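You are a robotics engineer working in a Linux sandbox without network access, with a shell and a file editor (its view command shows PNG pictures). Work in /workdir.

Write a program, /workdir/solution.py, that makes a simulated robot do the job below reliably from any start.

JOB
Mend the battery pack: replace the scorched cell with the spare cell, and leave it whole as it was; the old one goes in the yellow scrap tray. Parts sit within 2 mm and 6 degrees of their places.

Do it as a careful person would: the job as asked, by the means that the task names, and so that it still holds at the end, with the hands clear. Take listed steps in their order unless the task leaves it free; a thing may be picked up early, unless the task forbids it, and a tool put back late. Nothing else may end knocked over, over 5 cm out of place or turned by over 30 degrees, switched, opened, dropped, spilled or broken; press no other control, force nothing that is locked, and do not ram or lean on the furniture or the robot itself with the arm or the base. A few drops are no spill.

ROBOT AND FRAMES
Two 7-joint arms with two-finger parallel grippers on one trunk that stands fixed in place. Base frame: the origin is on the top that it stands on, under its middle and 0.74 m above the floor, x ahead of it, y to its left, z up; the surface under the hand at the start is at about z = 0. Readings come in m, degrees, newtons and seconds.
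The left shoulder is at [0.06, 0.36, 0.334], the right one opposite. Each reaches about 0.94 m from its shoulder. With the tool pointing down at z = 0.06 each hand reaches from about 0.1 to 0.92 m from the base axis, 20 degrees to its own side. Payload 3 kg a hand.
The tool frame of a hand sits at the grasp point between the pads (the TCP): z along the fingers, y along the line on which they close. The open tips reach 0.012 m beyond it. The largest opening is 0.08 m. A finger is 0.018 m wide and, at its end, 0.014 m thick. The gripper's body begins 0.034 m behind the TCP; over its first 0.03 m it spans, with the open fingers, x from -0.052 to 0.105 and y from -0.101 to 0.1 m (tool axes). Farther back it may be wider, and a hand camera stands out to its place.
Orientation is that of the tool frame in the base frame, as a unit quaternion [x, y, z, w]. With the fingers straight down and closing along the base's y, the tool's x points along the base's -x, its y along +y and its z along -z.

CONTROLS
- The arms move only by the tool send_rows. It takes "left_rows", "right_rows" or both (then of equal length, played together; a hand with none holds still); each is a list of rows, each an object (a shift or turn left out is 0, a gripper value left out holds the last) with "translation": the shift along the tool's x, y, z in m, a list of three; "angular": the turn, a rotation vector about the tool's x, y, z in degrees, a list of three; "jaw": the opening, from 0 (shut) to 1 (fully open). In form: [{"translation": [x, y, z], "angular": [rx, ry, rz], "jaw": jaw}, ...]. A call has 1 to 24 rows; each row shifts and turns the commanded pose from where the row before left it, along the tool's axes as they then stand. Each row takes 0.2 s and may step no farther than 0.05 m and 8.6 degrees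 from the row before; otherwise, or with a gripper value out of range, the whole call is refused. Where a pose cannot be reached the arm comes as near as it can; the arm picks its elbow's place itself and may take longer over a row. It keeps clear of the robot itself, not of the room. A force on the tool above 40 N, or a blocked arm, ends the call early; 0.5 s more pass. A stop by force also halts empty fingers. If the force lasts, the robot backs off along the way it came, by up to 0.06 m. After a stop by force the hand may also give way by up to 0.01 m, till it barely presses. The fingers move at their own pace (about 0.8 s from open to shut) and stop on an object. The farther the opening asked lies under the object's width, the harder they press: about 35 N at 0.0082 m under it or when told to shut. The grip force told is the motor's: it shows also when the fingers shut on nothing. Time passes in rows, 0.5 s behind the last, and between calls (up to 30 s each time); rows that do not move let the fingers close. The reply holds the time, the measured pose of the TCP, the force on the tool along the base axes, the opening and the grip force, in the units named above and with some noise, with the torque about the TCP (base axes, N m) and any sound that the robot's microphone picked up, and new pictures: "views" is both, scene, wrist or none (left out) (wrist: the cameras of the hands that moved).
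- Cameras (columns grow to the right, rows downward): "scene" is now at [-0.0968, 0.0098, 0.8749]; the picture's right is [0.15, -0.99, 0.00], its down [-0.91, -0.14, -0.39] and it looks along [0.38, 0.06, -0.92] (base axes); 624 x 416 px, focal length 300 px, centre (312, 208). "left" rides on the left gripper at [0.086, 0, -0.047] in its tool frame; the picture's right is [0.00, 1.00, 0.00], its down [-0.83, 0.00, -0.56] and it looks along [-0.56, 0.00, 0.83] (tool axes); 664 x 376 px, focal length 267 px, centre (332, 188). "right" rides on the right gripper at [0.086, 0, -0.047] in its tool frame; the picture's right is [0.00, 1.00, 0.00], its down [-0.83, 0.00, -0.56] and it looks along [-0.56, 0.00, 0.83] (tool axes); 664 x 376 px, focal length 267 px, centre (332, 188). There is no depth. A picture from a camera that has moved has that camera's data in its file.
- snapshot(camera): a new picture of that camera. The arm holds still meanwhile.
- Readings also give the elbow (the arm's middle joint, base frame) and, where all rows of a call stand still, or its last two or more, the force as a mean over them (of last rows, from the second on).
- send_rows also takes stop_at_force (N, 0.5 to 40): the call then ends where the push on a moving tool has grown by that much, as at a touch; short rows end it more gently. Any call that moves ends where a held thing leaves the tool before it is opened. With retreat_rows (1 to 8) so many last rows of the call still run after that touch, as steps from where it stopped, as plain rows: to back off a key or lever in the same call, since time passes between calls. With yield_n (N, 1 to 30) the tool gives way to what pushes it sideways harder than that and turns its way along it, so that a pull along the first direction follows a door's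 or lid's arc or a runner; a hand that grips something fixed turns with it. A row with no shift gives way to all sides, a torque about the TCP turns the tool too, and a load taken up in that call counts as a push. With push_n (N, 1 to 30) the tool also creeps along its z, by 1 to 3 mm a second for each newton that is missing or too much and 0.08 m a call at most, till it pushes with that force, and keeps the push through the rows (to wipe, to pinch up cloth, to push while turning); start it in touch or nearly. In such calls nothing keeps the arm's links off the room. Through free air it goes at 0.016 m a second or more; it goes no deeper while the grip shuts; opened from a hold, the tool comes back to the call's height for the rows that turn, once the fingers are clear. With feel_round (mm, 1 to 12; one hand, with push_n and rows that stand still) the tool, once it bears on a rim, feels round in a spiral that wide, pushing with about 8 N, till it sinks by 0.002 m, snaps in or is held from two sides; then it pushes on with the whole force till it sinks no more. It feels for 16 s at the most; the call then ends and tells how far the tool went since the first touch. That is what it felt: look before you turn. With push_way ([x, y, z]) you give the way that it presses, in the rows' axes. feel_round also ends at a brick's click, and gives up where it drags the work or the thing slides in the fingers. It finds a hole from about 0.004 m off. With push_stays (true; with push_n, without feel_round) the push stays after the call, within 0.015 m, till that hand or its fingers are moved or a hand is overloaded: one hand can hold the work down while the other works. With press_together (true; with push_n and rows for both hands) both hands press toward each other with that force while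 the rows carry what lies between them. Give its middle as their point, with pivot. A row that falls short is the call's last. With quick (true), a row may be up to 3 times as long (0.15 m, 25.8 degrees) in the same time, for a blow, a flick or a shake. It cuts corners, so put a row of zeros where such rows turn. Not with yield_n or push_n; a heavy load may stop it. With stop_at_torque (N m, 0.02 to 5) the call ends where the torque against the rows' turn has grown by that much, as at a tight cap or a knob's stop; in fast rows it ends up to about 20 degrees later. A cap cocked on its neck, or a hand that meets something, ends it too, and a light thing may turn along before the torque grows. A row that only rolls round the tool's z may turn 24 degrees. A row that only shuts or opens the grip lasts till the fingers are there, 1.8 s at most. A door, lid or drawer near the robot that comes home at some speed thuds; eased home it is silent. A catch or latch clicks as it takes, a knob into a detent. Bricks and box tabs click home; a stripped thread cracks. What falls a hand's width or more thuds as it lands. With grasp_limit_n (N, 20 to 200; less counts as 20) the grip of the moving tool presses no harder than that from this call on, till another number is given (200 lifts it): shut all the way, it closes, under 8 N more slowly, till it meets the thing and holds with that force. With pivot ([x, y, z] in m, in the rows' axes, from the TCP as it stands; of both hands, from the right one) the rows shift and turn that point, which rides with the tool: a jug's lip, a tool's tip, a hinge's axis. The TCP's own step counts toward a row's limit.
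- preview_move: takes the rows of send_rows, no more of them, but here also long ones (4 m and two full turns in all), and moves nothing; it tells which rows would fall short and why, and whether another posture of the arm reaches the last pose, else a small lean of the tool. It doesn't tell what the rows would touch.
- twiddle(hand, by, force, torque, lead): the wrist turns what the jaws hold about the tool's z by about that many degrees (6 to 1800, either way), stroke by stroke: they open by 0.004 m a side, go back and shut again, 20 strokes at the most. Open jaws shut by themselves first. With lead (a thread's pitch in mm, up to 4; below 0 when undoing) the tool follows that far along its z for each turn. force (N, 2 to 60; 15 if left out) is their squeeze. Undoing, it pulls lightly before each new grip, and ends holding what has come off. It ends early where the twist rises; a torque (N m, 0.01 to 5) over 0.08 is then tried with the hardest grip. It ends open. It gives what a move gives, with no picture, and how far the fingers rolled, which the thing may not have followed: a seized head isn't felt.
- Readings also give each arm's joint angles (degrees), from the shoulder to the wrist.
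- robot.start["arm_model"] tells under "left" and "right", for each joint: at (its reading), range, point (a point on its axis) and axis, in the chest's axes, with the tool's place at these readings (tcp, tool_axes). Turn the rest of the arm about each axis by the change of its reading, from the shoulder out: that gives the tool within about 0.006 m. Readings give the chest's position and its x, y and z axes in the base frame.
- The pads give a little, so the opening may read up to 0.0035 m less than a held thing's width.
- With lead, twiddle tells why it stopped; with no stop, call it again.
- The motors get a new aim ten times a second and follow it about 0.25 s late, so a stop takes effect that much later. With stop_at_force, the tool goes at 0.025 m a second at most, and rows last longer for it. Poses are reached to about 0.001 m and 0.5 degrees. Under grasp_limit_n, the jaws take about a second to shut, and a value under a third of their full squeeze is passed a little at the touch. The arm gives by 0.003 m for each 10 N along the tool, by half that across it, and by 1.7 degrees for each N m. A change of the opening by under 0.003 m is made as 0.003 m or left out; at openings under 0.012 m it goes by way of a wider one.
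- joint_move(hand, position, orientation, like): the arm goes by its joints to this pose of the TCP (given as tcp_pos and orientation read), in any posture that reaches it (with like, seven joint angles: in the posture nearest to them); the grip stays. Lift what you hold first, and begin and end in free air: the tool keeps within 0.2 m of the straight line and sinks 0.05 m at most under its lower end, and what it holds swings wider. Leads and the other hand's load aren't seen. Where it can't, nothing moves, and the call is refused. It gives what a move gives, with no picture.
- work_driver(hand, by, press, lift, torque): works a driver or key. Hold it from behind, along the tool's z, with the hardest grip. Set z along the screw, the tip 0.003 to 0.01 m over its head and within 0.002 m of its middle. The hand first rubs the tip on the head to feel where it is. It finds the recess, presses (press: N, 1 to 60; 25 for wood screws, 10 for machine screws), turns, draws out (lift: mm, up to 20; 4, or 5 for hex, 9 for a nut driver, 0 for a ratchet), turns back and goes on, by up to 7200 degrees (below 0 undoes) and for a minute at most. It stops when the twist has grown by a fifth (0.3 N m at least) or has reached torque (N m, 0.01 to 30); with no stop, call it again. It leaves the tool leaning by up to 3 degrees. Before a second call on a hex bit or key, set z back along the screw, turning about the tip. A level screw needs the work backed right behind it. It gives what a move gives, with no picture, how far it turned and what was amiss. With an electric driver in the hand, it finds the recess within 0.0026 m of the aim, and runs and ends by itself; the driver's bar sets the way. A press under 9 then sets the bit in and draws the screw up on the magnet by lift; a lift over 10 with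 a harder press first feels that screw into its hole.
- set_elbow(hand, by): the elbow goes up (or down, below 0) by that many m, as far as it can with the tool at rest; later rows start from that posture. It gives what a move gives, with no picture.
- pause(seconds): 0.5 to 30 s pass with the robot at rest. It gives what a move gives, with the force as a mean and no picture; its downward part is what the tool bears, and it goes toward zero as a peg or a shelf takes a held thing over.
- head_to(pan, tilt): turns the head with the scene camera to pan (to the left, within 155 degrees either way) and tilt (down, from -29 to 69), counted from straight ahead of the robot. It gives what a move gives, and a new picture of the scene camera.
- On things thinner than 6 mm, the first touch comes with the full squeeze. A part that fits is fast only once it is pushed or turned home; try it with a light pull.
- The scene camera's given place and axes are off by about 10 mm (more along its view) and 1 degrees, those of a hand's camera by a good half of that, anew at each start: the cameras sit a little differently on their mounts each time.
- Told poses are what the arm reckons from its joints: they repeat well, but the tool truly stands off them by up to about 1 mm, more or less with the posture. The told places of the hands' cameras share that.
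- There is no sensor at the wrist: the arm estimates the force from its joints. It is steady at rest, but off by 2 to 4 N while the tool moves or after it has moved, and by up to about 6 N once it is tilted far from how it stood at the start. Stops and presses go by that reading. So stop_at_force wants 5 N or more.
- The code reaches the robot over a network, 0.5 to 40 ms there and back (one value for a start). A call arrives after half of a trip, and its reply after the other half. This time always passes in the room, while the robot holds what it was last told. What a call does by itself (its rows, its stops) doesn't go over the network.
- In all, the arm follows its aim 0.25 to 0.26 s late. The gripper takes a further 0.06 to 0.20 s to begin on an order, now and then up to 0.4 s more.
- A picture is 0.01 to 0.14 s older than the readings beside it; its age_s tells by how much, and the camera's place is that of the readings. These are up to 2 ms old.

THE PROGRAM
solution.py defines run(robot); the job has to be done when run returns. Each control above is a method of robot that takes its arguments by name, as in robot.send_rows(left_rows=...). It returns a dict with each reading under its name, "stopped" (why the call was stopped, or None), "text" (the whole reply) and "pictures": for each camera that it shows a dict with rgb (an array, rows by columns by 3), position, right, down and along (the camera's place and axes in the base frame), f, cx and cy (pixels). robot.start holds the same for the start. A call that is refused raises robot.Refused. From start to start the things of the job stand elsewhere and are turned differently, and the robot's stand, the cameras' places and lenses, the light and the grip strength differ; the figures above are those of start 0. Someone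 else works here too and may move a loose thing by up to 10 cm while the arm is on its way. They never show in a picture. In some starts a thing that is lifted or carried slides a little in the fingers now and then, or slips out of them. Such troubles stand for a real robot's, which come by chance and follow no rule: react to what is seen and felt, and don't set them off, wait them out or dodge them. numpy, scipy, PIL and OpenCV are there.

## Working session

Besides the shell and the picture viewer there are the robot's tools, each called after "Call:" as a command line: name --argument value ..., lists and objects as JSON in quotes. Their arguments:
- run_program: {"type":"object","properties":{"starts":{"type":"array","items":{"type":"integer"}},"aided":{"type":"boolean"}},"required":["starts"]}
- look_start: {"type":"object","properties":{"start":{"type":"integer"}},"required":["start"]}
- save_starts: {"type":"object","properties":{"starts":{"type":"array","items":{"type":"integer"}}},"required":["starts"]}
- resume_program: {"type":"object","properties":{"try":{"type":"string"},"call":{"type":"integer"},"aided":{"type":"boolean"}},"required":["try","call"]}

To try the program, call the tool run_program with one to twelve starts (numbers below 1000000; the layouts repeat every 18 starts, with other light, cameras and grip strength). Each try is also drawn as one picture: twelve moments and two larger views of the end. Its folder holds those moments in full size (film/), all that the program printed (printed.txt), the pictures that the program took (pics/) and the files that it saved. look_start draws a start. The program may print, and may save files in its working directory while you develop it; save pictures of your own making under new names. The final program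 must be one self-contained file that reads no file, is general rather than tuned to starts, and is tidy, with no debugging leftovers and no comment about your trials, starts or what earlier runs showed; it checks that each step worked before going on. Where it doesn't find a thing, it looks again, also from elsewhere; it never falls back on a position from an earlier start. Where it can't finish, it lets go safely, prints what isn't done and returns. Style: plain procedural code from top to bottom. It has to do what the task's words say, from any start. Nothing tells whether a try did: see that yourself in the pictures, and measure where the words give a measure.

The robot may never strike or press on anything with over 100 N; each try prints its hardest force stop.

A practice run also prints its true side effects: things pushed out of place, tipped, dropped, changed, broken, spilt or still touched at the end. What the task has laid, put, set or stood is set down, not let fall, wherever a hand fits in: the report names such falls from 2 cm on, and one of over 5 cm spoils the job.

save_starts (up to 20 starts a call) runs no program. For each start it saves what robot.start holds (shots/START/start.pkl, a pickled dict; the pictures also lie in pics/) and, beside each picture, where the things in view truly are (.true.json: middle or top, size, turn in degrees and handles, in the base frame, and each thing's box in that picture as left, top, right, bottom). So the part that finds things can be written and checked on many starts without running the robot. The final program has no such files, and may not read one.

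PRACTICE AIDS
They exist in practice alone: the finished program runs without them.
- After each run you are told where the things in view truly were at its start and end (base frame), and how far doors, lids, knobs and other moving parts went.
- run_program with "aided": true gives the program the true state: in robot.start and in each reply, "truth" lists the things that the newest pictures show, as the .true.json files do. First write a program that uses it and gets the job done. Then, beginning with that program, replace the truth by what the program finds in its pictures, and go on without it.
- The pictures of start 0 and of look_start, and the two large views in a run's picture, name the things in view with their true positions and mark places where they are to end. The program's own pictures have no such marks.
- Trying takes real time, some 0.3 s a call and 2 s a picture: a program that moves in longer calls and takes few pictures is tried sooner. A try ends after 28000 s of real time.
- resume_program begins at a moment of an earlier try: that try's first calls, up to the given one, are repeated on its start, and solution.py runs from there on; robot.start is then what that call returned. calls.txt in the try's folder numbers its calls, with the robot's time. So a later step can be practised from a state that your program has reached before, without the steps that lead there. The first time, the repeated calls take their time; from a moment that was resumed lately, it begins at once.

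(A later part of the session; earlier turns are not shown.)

```bash
cd /workdir; for s in 1 4 6 7 8 9; do echo "== $s"; grep "press\|put in cover\|check cover" runs/015_start$s/log.txt | cut -c1-150 | tail -5; done; echo; grep -A12 "STEP put_spare_in" runs/015_start5/log.txt | head -12 | cut -c1-260; echo; grep -A12 "STEP take_board" runs/015_start7/log.txt | head -12| cut -c1-260; grep -A10 "STEP put_board" runs/015_start7/log.txt | cut -c1-200; echo; grep -A18 "STEP put_spare_in" runs/015_start9/log.txt | head -18| cut -c1-260
```

```text
== 1
[ 227.0] press (0.2663 -0.0209 0.0265 -131.2) [-3.5 -2.6 14.1] []
[ 227.9] press (0.2664 -0.0209 0.0265 -131.2) [-3.7 -3.  16.9] []
[ 228.8] press (0.2666 -0.0210 0.0263 -131.2) [-4.6 -3.8 19.6] []
[ 229.7] press (0.2661 -0.0212 0.0254 -131.2) [-4.1 -4.6 22. ] ['heard: snap']
[ 233.9] check cover (0.0000 0.0000 0.0000 0.0) tilt 0 [0.008, 0.031]
== 4
[ 247.6] put in cover (0.2774 0.0816 0.0268 -96.2) goal (0.2770 0.0810 0.0260 -96.1) [-0.8 -0.1 -0.1] stopped in row 15 (left hand): the force on the 
[ 248.5] press (0.2775 0.0814 0.0267 -96.1) [-1.3  0.   6. ] []
[ 249.4] press (0.2774 0.0814 0.0267 -96.2) [-1.9  1.3  7.2] []
[ 250.4] press (0.2769 0.0816 0.0254 -96.2) [-2.2  1.3  8.1] ['heard: snap']
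[ 254.1] check cover (0.0000 0.0000 0.0000 0.0) tilt 0 [0.008, 0.031]
== 6
[ 207.5] press (0.2846 -0.0331 0.0268 -122.8) [-0.9 -0.2 10.9] []
[ 208.4] press (0.2846 -0.0332 0.0267 -122.8) [-1.5  0.7 13.6] []
[ 209.3] press (0.2847 -0.0334 0.0266 -122.8) [-2.   1.8 16.2] []
[ 210.3] press (0.2847 -0.0334 0.0266 -122.8) [-2.6  2.6 19.4] []
[ 214.0] check cover (-0.0005 0.0008 0.0010 0.0) tilt 0 [0.009, 0.032]
== 7
[ 229.0] press (0.3555 0.0745 0.0264 -99.8) [-0.4 -1.7 12.9] []
[ 229.9] press (0.3555 0.0746 0.0263 -99.8) [-0.9 -2.4 15.4] []
[ 230.8] press (0.3555 0.0748 0.0265 -99.8) [-1.3 -3.3 17.8] []
[ 231.8] press (0.3556 0.0749 0.0264 -99.8) [-1.9 -4.1 20.3] []
[ 235.6] check cover (0.0000 0.0000 0.0010 0.0) tilt 0 [0.009, 0.032]
== 8
[ 212.9] press (0.2913 0.0276 0.0257 -92.9) [-1.7 -4.  16. ] []
[ 213.9] press (0.2914 0.0277 0.0257 -92.9) [-2.2 -5.1 18.8] []
[ 214.8] press (0.2914 0.0277 0.0256 -92.9) [-1.6 -3.  20.7] []
[ 215.8] press (0.2910 0.0274 0.0248 -92.9) [-2.7 -5.6 21.7] ['heard: snap']
[ 219.9] check cover (0.0000 0.0000 0.0000 0.0) tilt 0 [0.008, 0.031]
== 9
[ 294.8] press (0.3296 0.1000 0.0260 -102.2) [-2.9 -1.9 12.2] []
[ 295.7] press (0.3296 0.1001 0.0260 -102.2) [-3.5 -3.  14.7] []
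[ 296.6] press (0.3297 0.1002 0.0259 -102.2) [-4.  -4.  17.3] []
[ 297.5] press (0.3298 0.1002 0.0259 -102.2) [-4.7 -5.1 19.8] []
[ 301.2] check cover (-0.0002 0.0010 0.0010 0.0) tilt 0 [0.009, 0.032]

[ 157.4] STEP put_spare_in
[ 157.4] move in spare left (0.0000 0.0000 0.0155 0.0) 0.014
[ 174.1] grip left spare 0.0 27.6 [-0.4  0.3 -0.3] (0.1623 -0.2008 0.0154 -158.0)
[ 174.1] TROUBLE the spare is not in the left hand
[ 181.3] survey {'pack': '(0.2300 0.0000 0.0005 -111.0)', 'spare': '(0.1280 -0.2670 0.0000 126.0)', 'tray': '(0.3140 0.2620 0.0000 -92.0)', 'cover': '(0.1700 0.0610 0.0005 -111.0)', 'board': '(0.3300 0.0400 0.0005 -111.0)', 'scorched': '(0.3140 0.2620 0.0040 -
[ 181.3] STEP put_spare_in
[ 181.3] TROUBLE no hand can take the spare to a free place
[ 184.4] survey {'pack': '(0.2300 0.0000 0.0005 -111.0)', 'spare': '(0.1280 -0.2670 0.0000 126.0)', 'tray': '(0.3140 0.2620 0.0000 -92.0)', 'cover': '(0.1700 0.0610 0.0005 -111.0)', 'board': '(0.3300 0.0400 0.0005 -111.0)', 'scorched': '(0.3140 0.2620 0.0040 -
[ 184.4] STEP put_spare_in
[ 184.4] TROUBLE no hand can take the spare to a free place
[ 186.6] survey {'pack': '(0.2300 0.0000 0.0005 -111.0)', 'spare': '(0.1280 -0.2670 0.0000 126.0)', 'tray': '(0.3140 0.2620 0.0000 -92.0)', 'cover': '(0.1700 0.0610 0.0005 -111.0)', 'board': '(0.3300 0.0400 0.0005 -111.0)', 'scorched': '(0.3140 0.2620 0.0040 -
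[ 186.6] STEP put_spare_in

[  95.0] STEP take_board_off
[  95.0] move board left (0.0000 0.0000 0.0132 0.0) to (0.2500 -0.0600 0.0000 -100.0) 0.014
[ 102.1] grip left board 0.0149 30.6 [1.6 0.1 2.8] (0.3551 0.0739 0.0345 -99.9)
[ 105.0] in hand board (0.0003 0.0001 0.0151 0.1) was (0.0001 0.0001 0.0130 0.1) tilt 0 [0.037, 0.045] SLID
[ 106.6]    >> send_rows stopped in row 3 (left hand): the held thing left the tool; the commanded pose is now the measured one
[ 106.6] TROUBLE the board is not in the left hand
[ 113.0] survey {'pack': '(0.3550 0.0740 0.0005 -100.0)', 'spare': '(0.3580 -0.1330 0.0000 -23.0)', 'tray': '(0.2340 0.1380 0.0000 -119.0)', 'cover': '(0.4700 0.2400 0.0005 -100.0)', 'board': '(0.2490 -0.0600 0.0005 -100.0)', 'scorched': '(0.3560 0.0740 0.0030
[ 113.0] STEP take_board_off
[ 113.0] STEP scrap_old_cell
[ 115.2] scorched at -0.0
[ 115.2] scrap right (0.0000 0.0000 0.0178 0.0) (0.2340 0.1380 0.0040 -119.0) 0.014
[ 132.8] grip right scorched 0.0168 29.8 [ 0.2 -0.5 -1. ] (0.3551 0.0740 0.0211 -100.1)
[ 179.2] STEP put_board_on
[ 179.2] move in board right (0.0000 0.0000 0.0132 0.0) 0.014
[ 187.8] grip right board 0.0139 29.7 [ 0.7 -2.3  1. ] (0.2491 -0.0602 0.0141 -100.0)
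[ 192.0] in hand board (0.0001 -0.0001 0.0160 0.2) was (0.0002 0.0001 0.0136 0.0) tilt 0 [0.037, 0.044] SLID
[ 193.8] in hand board (0.0002 0.0000 0.0166 0.2) was (0.0001 0.0000 0.0160 0.0) tilt 0 [0.04, 0.047] 
[ 199.1] put in board (0.3549 0.0741 0.0387 -100.2) goal (0.3550 0.0738 0.0381 -100.0) [ 1.9 -1.4  1.1] None False
[ 201.6] check board (0.0000 0.0000 0.0000 0.0) tilt 0 [0.021, 0.028]
[ 201.6] STEP put_cover_on
[ 201.6] move in cover right (0.0000 0.0000 0.0170 0.0) 0.014
[ 211.0] grip right cover 0.0337 30.5 [-0.5 -1.2  5.3] (0.4707 0.2401 0.0175 -100.0)
[ 215.9] in hand cover (-0.0003 -0.0001 0.0174 -0.1) was (-0.0002 0.0007 0.0170 0.0) tilt 0 [0.039, 0.063] 

[ 171.4] STEP put_spare_in
[ 171.4] move in spare left (0.0000 0.0000 0.0155 0.0) 0.014
[ 189.2] grip left spare 0.0 27.7 [ 0.  -0.9  1.1] (0.1949 -0.0752 0.0150 122.2)
[ 189.2] TROUBLE the spare is not in the left hand
[ 198.1] survey {'pack': '(0.3290 0.0990 0.0005 -102.0)', 'spare': '(0.1870 -0.1670 0.0000 123.0)', 'tray': '(0.2870 0.3100 0.0000 -87.0)', 'cover': '(0.1700 0.0600 0.0005 -122.0)', 'board': '(0.1500 0.2000 0.0005 -102.0)', 'scorched': '(0.2830 0.3100 0.0040 -
[ 198.1] STEP put_spare_in
[ 198.1] move in spare left (0.0000 0.0000 0.0155 0.0) 0.014
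[ 209.5] grip left spare 0.0171 34.9 [ 0.5 -0.2  2.9] (0.1869 -0.1672 0.0152 123.2)
[ 215.0] in hand spare (0.0003 0.0009 0.0150 -0.1) was (-0.0001 0.0002 0.0152 0.2) tilt 146 [0.036, 0.061] 
[ 216.5] in hand spare (0.0003 0.0005 0.0156 0.3) was (0.0003 0.0000 0.0150 0.2) tilt 146 [0.036, 0.061] 
[ 220.8] put in spare (0.3287 0.0987 0.0213 -101.7) goal (0.3289 0.0987 0.0213 -101.8) [ 0.  -0.9  1.8] None False
[ 223.8] check spare (0.0000 0.0000 -0.0005 0.0) tilt 151 [0.0, 0.024]
[ 223.8] STEP put_board_on
[ 223.8] move in board right (0.0000 0.0000 0.0132 0.0) 0.014
[ 238.6] grip right board 0.015 34.7 [0.3 0.  1.7] (0.1501 0.2002 0.0142 -102.0)
[ 241.8] in hand board (-0.0002 0.0002 0.0131 -0.0) was (-0.0002 0.0001 0.0137 -0.0) tilt 0 [0.04, 0.048] 
[ 243.5] in hand board (-0.0003 -0.0003 0.0128 -0.0) was (-0.0002 0.0000 0.0131 -0.0) tilt 0 [0.04, 0.048] 
[ 248.7] put in board (0.3293 0.0989 0.0347 -102.0) goal (0.3291 0.0992 0.0343 -102.0) [ 0.4 -0.5  0.7] None False
```

```bash
cd /workdir; grep -h "REFUSED" runs/015_start*/log.txt | cut -c1-250 | awk 'NR<4 || NR%4==0' | head -12; grep -h "jm \|route" runs/015_start*/log.txt | cut -c1-220 | head -30; grep -h "pulling" runs/015_start*/log.txt | cut -c1-150
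```

```text
[ 127.1] REFUSED right (0.2456 0.0936 0.0582 -128.0) (0.2380 0.2990 0.0583 -78.0) [  68.   22.   -0.  138.    1.   20. -165.] [  66.   45.   10.   94.  -10.   41. -201.] gaps [0.095 0.108 0.09  0.065 0.045 0.028]
[ 128.8] REFUSED right (0.2247 0.1829 0.0587 -106.6) (0.2380 0.2990 0.0583 -78.0) [  71.   30.    2.  123.   -1.   28. -180.] [  66.   45.   10.   94.  -10.   41. -201.] gaps [0.082 0.066 0.053 0.042 0.035 0.028]
[ 128.8] REFUSED right (0.2247 0.1829 0.0587 -106.6) (0.2239 0.2839 0.0583 -78.0) [  71.   30.    2.  123.   -1.   28. -180.] [  67.   42.    9.   99.  -10.   39. -200.] gaps [0.082 0.068 0.056 0.045 0.037 0.03 ]
[ 128.8] REFUSED right (0.2247 0.1829 0.0587 -106.6) (0.2380 0.2990 0.0583 -78.0) [  71.   30.    2.  123.   -1.   28. -180.] [  66.   45.   10.   94.  -10.   41. -201.] gaps [0.082 0.066 0.053 0.042 0.035 0.028]
[ 161.1] REFUSED right (0.1991 0.2252 0.0569 -99.8) (0.2380 0.2990 0.0576 -78.0) [  76.   34.    0.  115.   -1.   31. -183.] [  67.   45.    9.   94.  -10.   41. -201.] gaps [0.038 0.032 0.027 0.026 0.027 0.028]
[ 166.1] REFUSED right (0.1514 0.1845 0.0582 -100.0) (0.1298 0.1999 0.0576 -100.0) [  78.   28.    2.  126.   -3.   26. -178.] [  83.   30.   -0.  123.    0.   27. -177.] gaps [0.049 0.045 0.04  0.035 0.029 0.024]
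[ 134.3] REFUSED right (0.2320 0.2339 0.0554 -62.4) (0.2094 0.2398 0.0526 -62.2) [  42.   43.   33.  109.  -36.   39. -201.] [  48.   41.   28.  110.  -31.   37. -202.] gaps [0.05  0.046 0.041 0.036 0.032 0.027]
[ 138.2] REFUSED right (0.2202 0.2265 0.0550 -62.3) (0.2094 0.2398 0.0526 -62.3) [  45.   40.   30.  112.  -33.   36. -202.] [  48.   41.   28.  110.  -31.   37. -202.] gaps [0.042 0.039 0.036 0.033 0.03  0.027]
[ 121.3] route right (0.2096 0.0805 0.0525 -62.2) (0.2094 0.2398 0.0526 -62.2) 4 0.0 cpu
[ 146.6] route left (0.2176 -0.3453 0.0553 -172.2) (0.3655 -0.0263 0.0556 -123.2) 4 0.0 cpu
[  74.7] pulling (0.2560 -0.0329 0.0269 49.0) [ 0.5 -0.8 -3.3] [-0.8  0.6  1.4] False
[  75.6] pulling (0.2559 -0.0328 0.0293 49.0) [ 0.7 -1.  -6.8] [-1.5  0.2  4.7] False
[  76.5] pulling (0.2565 -0.0317 0.0344 49.0) [-0.7 -1.7  1.1] [0.6 1.  0.7] True
[  71.2] pulling (0.2457 0.0943 0.0273 -127.9) [-1.2  0.  -2.3] [-1.3 -1.   1. ] False
[  72.1] pulling (0.2462 0.0946 0.0298 -127.9) [ 0.7 -1.  -5.5] [-1.9 -0.4  3.7] False
[  73.0] pulling (0.2458 0.0939 0.0350 -128.0) [-1.8 -0.1 -0.2] [-1.3  0.1 -1.6] True
[  89.2] pulling (0.2097 0.0814 0.0270 -62.1) [ 0.1 -0.8 -4.3] [-0.7 -0.9  2.4] False
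[  90.3] pulling (0.2100 0.0805 0.0318 -62.1) [-1.1 -0.7  0. ] [-6.  -6.8 18.3] True
[  80.6] pulling (0.2772 0.0808 0.0271 -95.8) [ 0.9 -0.1 -7.3] [-0.3 -0.3  1.4] False
[  81.5] pulling (0.2774 0.0813 0.0319 -95.9) [-0.1  0.2 -2.8] [-0.6  2.1  0.4] True
[  95.7] pulling (0.2247 -0.0144 0.0271 69.0) [ 0.5 -0.2 -4.3] [ 1.2 -1.6 -0.4] False
[  96.7] pulling (0.2240 -0.0142 0.0292 68.9) [ 0.7 -0.5 -7.8] [ 0.7 -0.7  2.6] False
[  97.6] pulling (0.2249 -0.0137 0.0341 69.0) [-1.6 -0.6 -1.5] [ 0.7 -0.8 -3.5] True
[  68.4] pulling (0.2761 -0.0460 0.0271 57.0) [ 2.6  0.  -2.7] [-1.1 -1.9  1.1] False
[  69.3] pulling (0.2764 -0.0457 0.0324 57.0) [ 1.4 -0.6 -2.2] [-0.9 -0.7 -1.6] True
[  75.5] pulling (0.3559 0.0740 0.0268 -99.8) [ 0.6  0.9 -4.8] [ 2.4 -0.1  3.3] False
[  76.5] pulling (0.3564 0.0742 0.0314 -99.9) [ 1.   0.7 -0.8] [ 2.3 -2.8  2.2] True
[  72.8] pulling (0.2899 0.0105 0.0271 86.8) [-1.6  1.1 -3.9] [-1.9  0.4  4.6] False
[  73.7] pulling (0.2903 0.0107 0.0292 86.8) [-1.7  0.5 -7.8] [-0.9 -0.2  8. ] False
[  74.6] pulling (0.2902 0.0114 0.0350 86.8) [-1.8 -0.2 -1.3] [0.2 0.5 1.6] True
[ 105.7] pulling (0.3296 0.0988 0.0273 -101.9) [ 2.9 -1.4 -2. ] [-0.7 -0.1  1.8] False
[ 106.6] pulling (0.3293 0.0986 0.0318 -102.0) [ 2.1 -1.3 -0.5] [-1.6 -0.3 -0.8] True
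```

```bash
cd /workdir/src; wc -l *.py; cat a_head.py b_arm.py
```

```text
   84 a_head.py
  130 b_arm.py
  199 c_move.py
  139 d_plan.py
  119 e_stub.py
  308 f_job.py
    9 t_park.py
   28 t_plan.py
   13 t_reach.py
   14 t_reach2.py
 1043 total
"""Mend the battery pack: cover off, board off, swap the scorched cell, board and cover back on."""
import time  # DEBUG
import cv2
import numpy as np
from scipy import ndimage
from scipy.optimize import least_squares
from scipy.sparse.csgraph import dijkstra
from scipy.spatial.transform import Rotation

HANDS = ("left", "right")
OTHER = {"left": "right", "right": "left"}
UP = np.array([0.0, 0.0, 1.0])
state = {}


class Trouble(Exception):
    """A step that did not work."""


# ---------------------------------------------------------------- geometry

def rot_z(degrees):
    c, s = np.cos(np.radians(degrees)), np.sin(np.radians(degrees))
    o = np.zeros_like(c)
    return np.stack([c, -s, o, s, c, o, o, o, o + 1], -1).reshape(np.shape(c) + (3, 3))


def rot_y(degrees):
    c, s = np.cos(np.radians(degrees)), np.sin(np.radians(degrees))
    o = np.zeros_like(c)
    return np.stack([c, o, s, o, o + 1, o, -s, o, c], -1).reshape(np.shape(c) + (3, 3))


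def frame(position, axes):
    T = np.eye(4)
    T[:3, :3], T[:3, 3] = axes, position
    return T


def flat(x, y, z, yaw):
    """The frame of a thing that lies level."""
    return frame([x, y, z], rot_z(yaw))


def shift(x=0.0, y=0.0, z=0.0):
    return frame([x, y, z], np.eye(3))


def twist(vector):
    """A frame from a shift and a rotation vector."""
    return frame(vector[:3], Rotation.from_rotvec(vector[3:6]).as_matrix())


def inverse(T):
    return frame(-T[:3, :3].T @ T[:3, 3], T[:3, :3].T)


def apply(T, points):
    return np.asarray(points) @ T[:3, :3].T + T[:3, 3]


def yaw_of(T):
    return np.degrees(np.arctan2(T[1, 1], T[0, 1])) - 90.0


def wrap(degrees):
    return (degrees + 180.0) % 360.0 - 180.0


def difference(A, B):
    """Distance (m) and angle (degrees) between two frames."""
    turn = Rotation.from_matrix(A[:3, :3].T @ B[:3, :3]).magnitude()
    return np.linalg.norm(A[:3, 3] - B[:3, 3]), np.degrees(turn)


def downward(x, y, z, heading, lean=0.0):
    """A tool frame with the fingers down; the hand camera looks towards heading."""
    return frame([x, y, z], rot_z(heading) @ rot_y(180.0 - lean))


def at_height(T, z):
    return shift(z=z - T[2, 3]) @ T


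# ---------------------------------------------------------------- the arms' shape and reach
# The right arm is modelled; the left one is its mirror image.

MIRROR = {"right": np.array([1.0, 1.0, 1.0]), "left": np.array([1.0, -1.0, 1.0])}
SHOULDER = np.array([0.06, -0.36, 0.334])
UPPER_ARM = np.array([0.0825, 0.0, 0.316])
FOREARM = np.array([-0.0825, 0.0, 0.384])
WRIST = np.array([-0.088, 0.0, 0.207])
LIMITS = np.array([[-164, 164], [-99, 99], [-164, 164], [6, 174], [-164, 164], [-33, 179], [-209, 119]])
SWIVELS = np.concatenate([np.arange(-4, 4.1, 0.5), np.arange(6, 51, 2.0), -np.arange(6, 51, 2.0)])
LINK_BALLS = [np.array(balls) for balls in (
    [(0, -0.065, 0, 0.062), (0, 0.065, 0, 0.062), (0, 0.03, -0.08, 0.065), (0, -0.03, -0.08, 0.06)],
    [(0, 0, 0.08, 0.07), (0, 0, 0.15, 0.062), (0.015, 0, 0.22, 0.066)],
    [(0, 0.055, 0, 0.06), (0, -0.055, 0, 0.06), (-0.05, 0, 0.06, 0.066), (-0.0825, 0, 0.13, 0.06),
     (-0.0825, 0, 0.19, 0.06)],
    [(0, 0.05, -0.15, 0.05), (0, 0.085, -0.1, 0.04), (0, 0.088, -0.05, 0.042), (0, 0.08, 0, 0.05)],
    [(0, 0.005, 0, 0.056), (-0.045, 0, 0, 0.056), (-0.088, 0, -0.04, 0.047), (-0.088, 0, 0.01, 0.049),
     (-0.088, 0, 0.06, 0.049)],
    [(0, -0.075, -0.066, 0.035), (0, -0.04, -0.066, 0.035), (0, 0.04, -0.066, 0.035), (0, 0.075, -0.066, 0.035),
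     (0, 0, -0.115, 0.049), (-0.022, 0, -0.062, 0.033), (0.045, 0, -0.075, 0.02), (0.09, 0, -0.056, 0.022),
     (0, -0.035, -0.01, 0.022), (0, 0.035, -0.01, 0.022)])]
RADII = np.concatenate([balls[:, 3] for balls in LINK_BALLS])
LINK = np.concatenate([[i] * len(balls) for i, balls in enumerate(LINK_BALLS)])
FIXED_BALLS = np.array(
    [(0.06, side * 0.36, z, r) for side in (1, -1) for z, r in ((0.03, 0.075), (0.1, 0.066), (0.18, 0.062))]
    + [(-0.02, side * y, 0.04, 0.075) for side in (1, -1) for y in (0.33, 0.39)]
    + [(0, 0, 0.02, 0.056), (0, 0, 0.07, 0.04), (0.05, 0.012, 0.098, 0.024), (0.05, -0.012, 0.098, 0.024),
       (0.015, 0, 0.1, 0.034)]
    + [(-0.18 * (z - 0.11), 0, z, 0.024) for z in np.arange(0.14, 0.85, 0.035)])
WALLS = np.array([0.72, 0.61])
NEIGHBOUR = np.array([0.4, -0.47, 0.28])
LEAFLET_HALF_WIDTH, LEAFLET_HEIGHT, LEAFLET_SLOPE = 0.21, 0.265, np.radians(62.0)
PARKED = np.array([20.0, -25.0, -24.0, 124.0, -10.0, 79.0, -2.0])


def link_frames(q):
    q = np.asarray(q, float)
    r1 = rot_z(q[..., 0])
    r3 = r1 @ rot_y(q[..., 1]) @ rot_z(q[..., 2])
    r4 = r3 @ rot_y(q[..., 3])
    r5 = r4 @ rot_z(q[..., 4])
    r6 = r5 @ rot_y(q[..., 5])
    elbow = SHOULDER + r3 @ UPPER_ARM
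    wrist = elbow + r4 @ FOREARM
    shoulder = np.broadcast_to(SHOULDER, elbow.shape)
    return [(shoulder, r1), (shoulder, r3), (elbow, r4), (wrist, r5), (wrist, r6),
            (wrist + r6 @ WRIST, r6 @ rot_z(q[..., 6]))]


def tool_at(hand, q):
    position, axes = link_frames(q)[-1]
    m = MIRROR[hand]
    return frame(position * m, axes * m * m[:, None])


def arm_balls(hand, q):
    balls = [p[..., None, :] + b[:, :3] @ np.swapaxes(axes, -1, -2) for (p, axes), b in zip(link_frames(q), LINK_BALLS)]
    return np.concatenate(balls, -2) * MIRROR[hand]


def postures(hand, T, rises=(0.0,)):
    """Sets of joint angles, the most natural first, that reach the tool frame raised by each of the rises."""
    m = MIRROR[hand]
    position, axes = T[:3, 3] * m, T[:3, :3] * m * m[:, None]
    out = position - WRIST[2] * axes[:, 2] - SHOULDER
    middle = wrap(np.degrees(np.arctan2(out[1], out[0])) - yaw_of(axes) + 45.0) - 45.0
    q7 = middle + SWIVELS[:, None] + np.zeros(len(rises))
    r6 = axes @ rot_z(-q7)
    reach = position + np.outer(rises, UP) - r6 @ WRIST - SHOULDER
    a, b = np.linalg.norm(UPPER_ARM), np.linalg.norm(FOREARM)
    bend = ((reach ** 2).sum(-1) - a * a - b * b) / (2 * a * b)
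    q4 = np.degrees(np.arccos(np.clip(bend, -1, 1)) + np.arctan2(UPPER_ARM[0], UPPER_ARM[2])
                    - np.arctan2(FOREARM[0], FOREARM[2]))
    x4, _, z4 = np.moveaxis(rot_y(-q4) @ UPPER_ARM + FOREARM, -1, 0)
    x6, y6, z6 = np.einsum("nkji,nkj->ink", r6, reach)
    q5 = np.degrees(np.arcsin(np.clip(-y6 / x4, -1, 1)))
    q6 = wrap(np.degrees(np.arctan2(x4 * np.cos(np.radians(q5)), z4) - np.arctan2(x6, z6)))
    r3 = r6 @ rot_y(-q6) @ rot_z(-q5) @ rot_y(-q4)
    sign = np.where(r3[..., 2, 0] <= 0, 1.0, -1.0)
    q2 = sign * np.degrees(np.arccos(np.clip(r3[..., 2, 2], -1, 1)))
    q1 = np.degrees(np.arctan2(sign * r3[..., 1, 2], sign * r3[..., 0, 2]))
    q3 = np.degrees(np.arctan2(sign * r3[..., 2, 1], -sign * r3[..., 2, 0]))
    q = np.stack([q1, q2, q3, q4, q5, q6, q7], -1)
    spare = np.minimum(q - LIMITS[:, 0], LIMITS[:, 1] - q)
    good = ((abs(bend) < 0.97) & (abs(q5) < 45) & (abs(q3) < np.maximum(45, 70 - 2 * abs(q2)))
            & (spare.min(-1) > 4) & (q4 + 0.15 * abs(q5) < 170)).all(-1)
    awkward = ((q3 / 30) ** 2 + (q5 / 30) ** 2 + (np.clip(7 - spare, 0, None) ** 2).sum(-1) / 4).sum(-1)
    return q[good][np.argsort(awkward[good])]


def ball_gap(A, a_radii, B, b_radii):
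    distance = np.linalg.norm(A[..., :, None, :] - B[..., None, :, :], axis=-1)
    return (distance - a_radii[:, None] - b_radii).min((-1, -2))


def room_gap(balls, radii):
    """Gap to the leaflet's stand, the walls and the robot's fixed parts."""
    beside = np.linalg.norm(np.clip((balls - NEIGHBOUR) * [-1, 1, 1], 0, None), axis=-1)
    gap = np.minimum((WALLS - balls[..., :2]).min(-1), beside)
    if state.get("leaflet") is not None:
        x, y, z = np.moveaxis(apply(inverse(state["leaflet"]), balls), -1, 0)
        face = z * np.cos(LEAFLET_SLOPE) - y * np.sin(LEAFLET_SLOPE)
        gap = np.minimum(gap, np.maximum(face, np.maximum(abs(x) - LEAFLET_HALF_WIDTH, z - LEAFLET_HEIGHT)))
    return np.minimum((gap - radii).min(-1), ball_gap(balls, radii, FIXED_BALLS[:, :3], FIXED_BALLS[:, 3]))


def clearance(hand, q, other_q=PARKED, load=0.0):
    """The least gap round the arm at these joint angles; load is the half length of what it holds."""
    balls = arm_balls(hand, q)
    outer, radii = balls[..., LINK >= 2, :], RADII[LINK >= 2]
    far, far_radii = balls[..., LINK >= 4, :], RADII[LINK >= 4]
    if load:
        position, axes = link_frames(q)[-1]
        line = np.outer(np.linspace(-1, 1, 7), [load, 0, 0]) + [0, 0, 0.008]
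        held = (position[..., None, :] + line @ np.swapaxes(axes, -1, -2)) * MIRROR[hand]
        outer, radii = np.concatenate([outer, held], -2), np.append(radii, [0.022] * 7)
    gap = np.minimum(room_gap(outer, radii), ball_gap(outer, radii, arm_balls(OTHER[hand], other_q), RADII))
    return np.minimum(gap, ball_gap(far, far_radii, balls[..., LINK <= 1, :], RADII[LINK <= 1]) + 0.01)


def posture(hand, T, rises=(0.0,), other_q=PARKED, load=0.0, margin=None):
    """The most natural of the postures that keep clear of everything, or None."""
    q = postures(hand, T, rises)
    for some in (q[:1], q[1::3]):
        if len(some):
            clear = clearance(hand, some, other_q, load).min(-1) > (margin or state["margin"])
            if clear.any():
                return some[clear][0]
    return None
```

```bash
cd /workdir/src; cat c_move.py d_plan.py
```

```text
# ---------------------------------------------------------------- moving

def call(name, **arguments):
    reply = getattr(state["robot"], name)(**arguments)
    if "left_tcp_pos" in reply:
        state["reply"] = reply
    for l in reply["text"].split("\n"):  # DEBUG
        if not l.startswith(("left_", "right_", "chest", "head", "time_s", "stops so far")) and "joints allow" not in l and name != "snapshot":  # DEBUG
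            log("   >>", name, l)  # DEBUG
    return reply


def reading(hand, name):
    return np.array(state["reply"][hand + "_" + name], float)


def tool(hand):
    return frame(reading(hand, "tcp_pos"), Rotation.from_quat(reading(hand, "orientation")).as_matrix())


def joints(hand):
    return reading(hand, "joint angles")


def heard(*sounds):
    lines = [line for line in state["reply"]["text"].split("\n") if "heard" in line]
    return any(sound in line for line in lines for sound in sounds)


def follow(hand, goal, shares, opening=None, **options):
    """Moves the tool along a line in rows of these shares. Tells whether it ran through without a stop."""
    start = state["aim"][hand]
    way = goal[:3, 3] - start[:3, 3]
    turn = Rotation.from_matrix(start[:3, :3].T @ goal[:3, :3]).as_rotvec()
    rows, done = [], 0.0
    for share in np.array(shares) / np.sum(shares):
        axes = start[:3, :3] @ Rotation.from_rotvec(turn * done).as_matrix()
        rows.append({"translation": (axes.T @ way * share).tolist(), "angular": np.degrees(turn * share).tolist()})
        if opening is not None:
            rows[-1]["jaw"] = opening / 0.08
        done += share
    reply = call("send_rows", **{hand + "_rows": rows}, **options)
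    short = bool(reply["stopped"]) or "out of reach" in reply["text"]
    state["aim"][hand] = tool(hand) if short else goal
    return not short


def straight(hand, goal, step=0.015, opening=None, **options):
    distance, angle = difference(state["aim"][hand], goal)
    return follow(hand, goal, [1] * int(np.clip(np.ceil(max(distance / step, angle / 4)), 1, 24)), opening, **options)


def settle(hand, goal, within=0.0004):
    """Moves the tool along a line and corrects what is left over."""
    aim = goal
    for _ in range(4):
        if not straight(hand, aim, 0.01) and state["reply"]["stopped"]:
            raise Trouble("the %s hand was stopped: %s" % (hand, state["reply"]["stopped"]))
        distance, angle = difference(tool(hand), goal)
        if distance < within and angle < 600 * within:
            return
        aim = goal @ inverse(tool(hand)) @ state["aim"][hand]
    if distance > 0.002 or angle > 1.5:
        raise Trouble("the %s hand does not reach its place" % hand)


def lower(hand, depth, force=7.0, step=0.002):
    """Lowers the tool, ever more slowly, till it is there or touches. Tells whether it got there."""
    count = int(np.clip(np.ceil((depth - 0.002) / step), 1, 21))
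    shares = [max(depth - 0.002, 0.0005) / count] * count + [0.001, 0.0005, 0.0005]
    return follow(hand, shift(z=-depth) @ state["aim"][hand], shares, stop_at_force=force)


def rise(hand, z, step=0.01):
    height = z - tool(hand)[2, 3]
    return height < 0.002 or straight(hand, shift(z=height) @ state["aim"][hand], step)


def set_opening(hand, opening, **options):
    call("send_rows", **{hand + "_rows": [{"jaw": min(opening / 0.08, 1.0)}]}, **options)
    return float(reading(hand, "width"))


def legs(hand, start, end, load, depth=0):
    """Splits a move by the joints until the tool keeps its height on each leg."""
    A, B, M = tool_at(hand, start), tool_at(hand, end), tool_at(hand, (start + end) / 2)
    low, high = sorted((A[2, 3], B[2, 3]))
    if depth > 2 or (M[2, 3] > min(low, 0.1) - 0.004 and (not load or M[2, 3] < high + 0.008)):
        return [end]
    middle = postures(hand, at_height(M, (low + high) / 2))[:, 0]
    if not len(middle):
        return [end]
    middle = middle[np.argmin(np.linalg.norm(middle - (start + end) / 2, axis=1))]
    return legs(hand, start, middle, load, depth + 1) + legs(hand, middle, end, load, depth + 1)


def clear_legs(hand, start, end, other_q, load, wish):
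    """The legs of a direct move, or None where it comes too near something or sags."""
    path = [start] + legs(hand, start, end, load)
    fine = np.vstack([np.linspace(p, q, 4 + int(abs(q - p).max() / 3)) for p, q in zip(path, path[1:])])
    z = link_frames(fine)[-1][0][:, 2]
    gap = clearance(hand, fine, other_q, load)
    gone = np.cumsum(np.append(0, abs(np.diff(fine, axis=0)).max(1)))
    need = np.minimum(wish, np.minimum(gap[0] + wish * gone / 60, gap[-1] + wish * (gone[-1] - gone) / 60) - 0.003)
    return path[1:] if z.min() > min(z[0], z[-1], 0.1) - 0.007 and (gap > need).all() else None


def waypoints(hand, start, end, other_q, load):
    """Postures in open space round the way from start to end."""
    chance, found = state["chance"], []
    A, B = tool_at(hand, start), tool_at(hand, end)
    for _ in range(300):
        place, turn = np.clip(chance.uniform(-0.5, 1.5, 2), 0, 1)
        x, y = A[:2, 3] + place * (B[:2, 3] - A[:2, 3]) + chance.normal(0, 0.08, 2)
        low = max(min(A[2, 3], B[2, 3]), 0.055)
        z = max(low, chance.choice([low, low, low, 0.15, 0.25, 0.36]))
        heading = yaw_of(tool_at(hand, start + turn * (end - start)))
        q = posture(hand, downward(x, y, z, heading), other_q=other_q, load=load, margin=0.03)
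        if q is not None:
            found.append(q[0])
    return found


def route(hand, start, end, other_q, load, direct):
    """Joint angles to pass through on a clear way from start to end, or None."""
    path = clear_legs(hand, start, end, other_q, load, 0.02) if direct else None
    if path is not None:
        return path
    nodes = np.array([start, end] + waypoints(hand, start, end, other_q, load))
    places = link_frames(nodes)[-1][0]
    for wish in (0.02, 0.006):
        cost = 0.1 + np.linalg.norm(places[:, None] - places, axis=-1) + abs(nodes[:, None] - nodes).max(-1) / 400
        cost += 5 * bool(load) * (places[:, 2] - places[:, 2].min())
        cost[0, 1] = cost[0, 1] if direct else np.inf
        checked = {}
        while len(checked) < 400:
            length, before = dijkstra(cost, indices=0, return_predecessors=True)
            if np.isinf(length[1]):
                break
            chain = [1]
            while chain[0]:
                chain.insert(0, before[chain[0]])
            for edge in zip(chain, chain[1:]):
                if edge not in checked:
                    checked[edge] = clear_legs(hand, nodes[edge[0]], nodes[edge[1]], other_q, load, wish)
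                if checked[edge] is None:
                    cost[edge] = np.inf
                    break
            else:
                return [q for edge in zip(chain, chain[1:]) for q in checked[edge]]
    return None


def go_to_joints(hand, end, goal, load=0.0):
    for attempt in range(4):
        t0 = time.process_time()  # DEBUG
        path = route(hand, joints(hand), end, joints(OTHER[hand]), load, attempt % 3 == 0)
        if path is None or len(path) > 3 or time.process_time() - t0 > 1:  # DEBUG
            log("route", hand, P(tool(hand)), P(goal), path and len(path), "%.1f cpu" % (time.process_time() - t0))  # DEBUG
        for q in path or ():
            T = goal if q is path[-1] else tool_at(hand, q)
            before, t0 = joints(hand), state["reply"]["time_s"]  # DEBUG
            try:
                reply = call("joint_move", hand=hand, position=T[:3, 3].tolist(),
                             orientation=Rotation.from_matrix(T[:3, :3]).as_quat().tolist(), like=q.tolist())
            except state["robot"].Refused:
                log("REFUSED", hand, P(tool(hand)), P(T), before.round(), q.round(), "gaps", clearance(hand, np.linspace(before, q, 6), joints(OTHER[hand])).round(3))  # DEBUG
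                break
            if reply["stopped"] or abs(joints(hand) - q).max() > 15 or state.get("verbose"):  # DEBUG
                log("jm", hand, "from", before.round(), "like", q.round(), "got", joints(hand).round(), P(tool(hand)), "other", joints(OTHER[hand]).round(), reading(hand, "force"), "gap %.3f" % clearance(hand, joints(hand), joints(OTHER[hand])), "%.1f s" % (reply["time_s"] - t0))  # DEBUG
            state["aim"][hand] = tool(hand) if reply["stopped"] else T
            if reply["stopped"]:
                raise Trouble("the %s arm was stopped: %s" % (hand, reply["stopped"]))
            if q is path[-1]:
                return
    raise Trouble("there is no clear way for the %s hand" % hand)


def park(hand):
    if abs(joints(hand) - PARKED).max() > 15:
        rise(hand, 0.07)
        go_to_joints(hand, PARKED, tool_at(hand, PARKED))


def travel(hand, goal, drop=0.0, load=0.0, alone=True):
    """Takes the tool through free air to the goal, in a posture that can then go down by drop."""
    if alone:
        park(OTHER[hand])
    for margin in MARGINS + (0.001,):
        end = posture(hand, goal, (0.0, -drop), joints(OTHER[hand]), load, margin)
        if end is not None:
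            break
    else:
        raise Trouble("the %s hand cannot reach its next place" % hand)
    distance, angle = difference(tool(hand), goal)
    if distance > 0.1 or angle > 5 or abs(joints(hand) - end[0]).max() > 25 or not straight(hand, goal):
        go_to_joints(hand, end[0], goal, load)


# ---------------------------------------------------------------- planning
# A thing's frame lies under its middle, with x along it (towards + or the red end) and z up.

HALF = {"pack": (0.13, 0.017), "cover": (0.1075, 0.017), "board": (0.075, 0.008), "spare": (0.032, 0.009),
        "scorched": (0.032, 0.009), "tray": (0.065, 0.0425)}
HEIGHT = {"pack": 0.031, "cover": 0.023, "board": 0.007, "spare": 0.018, "scorched": 0.018, "tray": 0.025}
GRIP_HEIGHT = {"pack": 0.025, "cover": 0.017, "board": 0.0132, "spare": 0.0155, "scorched": 0.0178}
BAYS = (-0.072, 0.0, 0.072)
CELL_SEAT, BOARD_SEAT, COVER_SEAT, TRAY_FLOOR = 0.003, 0.021, 0.008, 0.004
CARRY = 0.04
HOVER = 0.085
MARGINS = (0.014, 0.008, 0.003)


def spread(T, half, gap=0.006):
    """Points all over a thing's outline on the table."""
    x, y = (np.linspace(-h, h, int(2 * h / gap) + 2) for h in half)
    return apply(T, [(a, b, 0) for a in x for b in y])


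def obstacles(*but):
    things = [spread(T, HALF[name]) for name, T in state["at"].items() if name not in but]
    return np.vstack(things + [state["clutter"]])


def room(T, half, points):
    """The distance from an outline to the nearest of the points."""
    outside = np.clip(abs(apply(inverse(T), points)[:, :2]) - half, 0, None)
    return np.hypot(*outside.T).min(initial=1.0)


def grips(name, exact):
    """Tool frames, in the thing's frame, in which to hold it; exact ones suit its place in the pack."""
    alongs = {"pack": (0, 0.02, -0.02, 0.04, -0.04, 0.06, -0.06), "cover": (0, 0.02, -0.02)}.get(name, (0,) if exact else (0, 0.015, -0.015))
    leans = (0, 10, -15) if name in ("pack", "cover") or not exact else (0,)
    return [downward(along, 0, GRIP_HEIGHT[name], heading, lean)
            for lean in leans for along in alongs for heading in (0, 180)]


def lifted(name, grasp):
    return at_height(grasp, CARRY + GRIP_HEIGHT[name])


def can_handle(hand, name, grasp):
    rises = (0.0, CARRY + GRIP_HEIGHT[name] - grasp[2, 3], HOVER - grasp[2, 3])
    return posture(hand, grasp, rises, load=HALF[name][0]) is not None


def fingers_fit(name, grasp):
    """Whether the open fingers find room on both sides of a thing."""
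    points = obstacles(name, "pack" if name in state["inside"] else name)
    return room(flat(*grasp[:3, 3], yaw_of(grasp)), (0.011, HALF[name][1] + 0.023), points) > 0


def side_views(hand, name, pack, grip):
    """Poses from which a hand that holds a part sees the pack beside it."""
    end = np.sign(grip[0, 0])
    for along in (0.05, 0.0, -0.06):
        for side in (0.065, -0.065):
            view = lifted(name, pack @ shift(end * along, side) @ grip)
            if posture(hand, view, load=HALF[name][0]) is not None:
                yield view


def table_spots(name, near, gap=0.04):
    """Free places on the table for a thing, the nearest first."""
    points = obstacles(name)
    spots = [(x, y, yaw_of(near) + turn) for x in np.arange(0.13, 0.6, 0.02) for y in np.arange(-0.44, 0.56, 0.02)
             for turn in (0, 20, -20, 45, -45, 70, -70)]
    spots.sort(key=lambda s: np.hypot(s[0] - near[0, 3], s[1] - near[1, 3]) + 0.001 * abs(s[2] - yaw_of(near)))
    for x, y, yaw in spots:
        T = flat(x, y, 0, yaw)
        if room(T, HALF[name], points) > gap:
            yield T


def tray_spots():
    places = [(along, turn) for turn in (0, 90, 30, -30, 60, -60) for along in (0, 0.018, -0.018)]
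    return [state["at"]["tray"] @ flat(along, 0, TRAY_FLOOR, turn + end) for along, turn in places for end in (0, 180)]


def plan_move(name, start, goals, into_pack=False, exact=True):
    """Finds a hand, a grip and the first of the goals to which that hand can take a thing, or None."""
    hands = sorted(HANDS, key=lambda hand: np.linalg.norm(tool(hand)[:3, 3] - start[:3, 3]))
    options = [(hand, grip) for grip in grips(name, exact) for hand in hands if can_handle(hand, name, start @ grip)]
    options = [(hand, grip) for hand, grip in options if fingers_fit(name, start @ grip)] or options
    for goal in goals if options else ():
        for hand, grip in options[:8]:
            if can_handle(hand, name, goal @ grip):
                if not into_pack or next(side_views(hand, name, state["at"]["pack"], grip), None) is not None:
                    return hand, grip, goal
    return None


def with_margins(planner, failure):
    """Plans with a wide margin round the arms first, then with narrower ones."""
    for margin in MARGINS:
        state["margin"] = margin
        plan = planner()
        if plan is not None:
            return plan
    raise Trouble(failure)


def plan_pull(pack):
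    """Finds the hand and grip that hold an end of the pack, and the grip in which the other pulls the cover."""
    for along in (0, -0.015, -0.03):
        for lean in (8, 0):
            for holder in HANDS:
                for end in (flat(0, 0, 0, 0), flat(0, 0, 0, 180)):
                    hold = end @ downward(0.12, 0, 0.022, 180, lean)
                    pull = end @ downward(along, 0, GRIP_HEIGHT["pack"], 0)
                    holding = posture(holder, pack @ hold, (0.0, 0.03, HOVER - hold[2, 3]))
                    if holding is None:
                        continue
                    pulling = posture(OTHER[holder], pack @ pull, (0.0, 0.015, 0.04), holding[0])
                    if pulling is not None and clearance(holder, holding, pulling[1]).min() > state["margin"]:
                        return holder, hold, pull
    return None


def workable(pack):
    """Whether the hands can do all their work on the pack where it lies."""
    def served(name, place):
        return any(can_handle(hand, name, pack @ place @ grip)
                   and next(side_views(hand, name, pack, grip), None) is not None
                   for hand in HANDS for grip in grips(name, True)[:2])
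    return (served("cover", shift(z=COVER_SEAT)) and all(served("spare", shift(bay, 0, CELL_SEAT)) for bay in BAYS)
            and plan_pull(pack) is not None)


def work_spots(near):
    points, spare = obstacles("pack"), spread(state["at"]["spare"], HALF["spare"])
    for T in table_spots("pack", near, 0.015):
        if (0.18 < T[0, 3] < 0.4 and abs(T[1, 3]) < 0.2 and room(T, (0.13, 0.05), points) > 0.003
                and room(T, HALF["pack"], spare) > 0.035 and workable(T)):
            yield T
```

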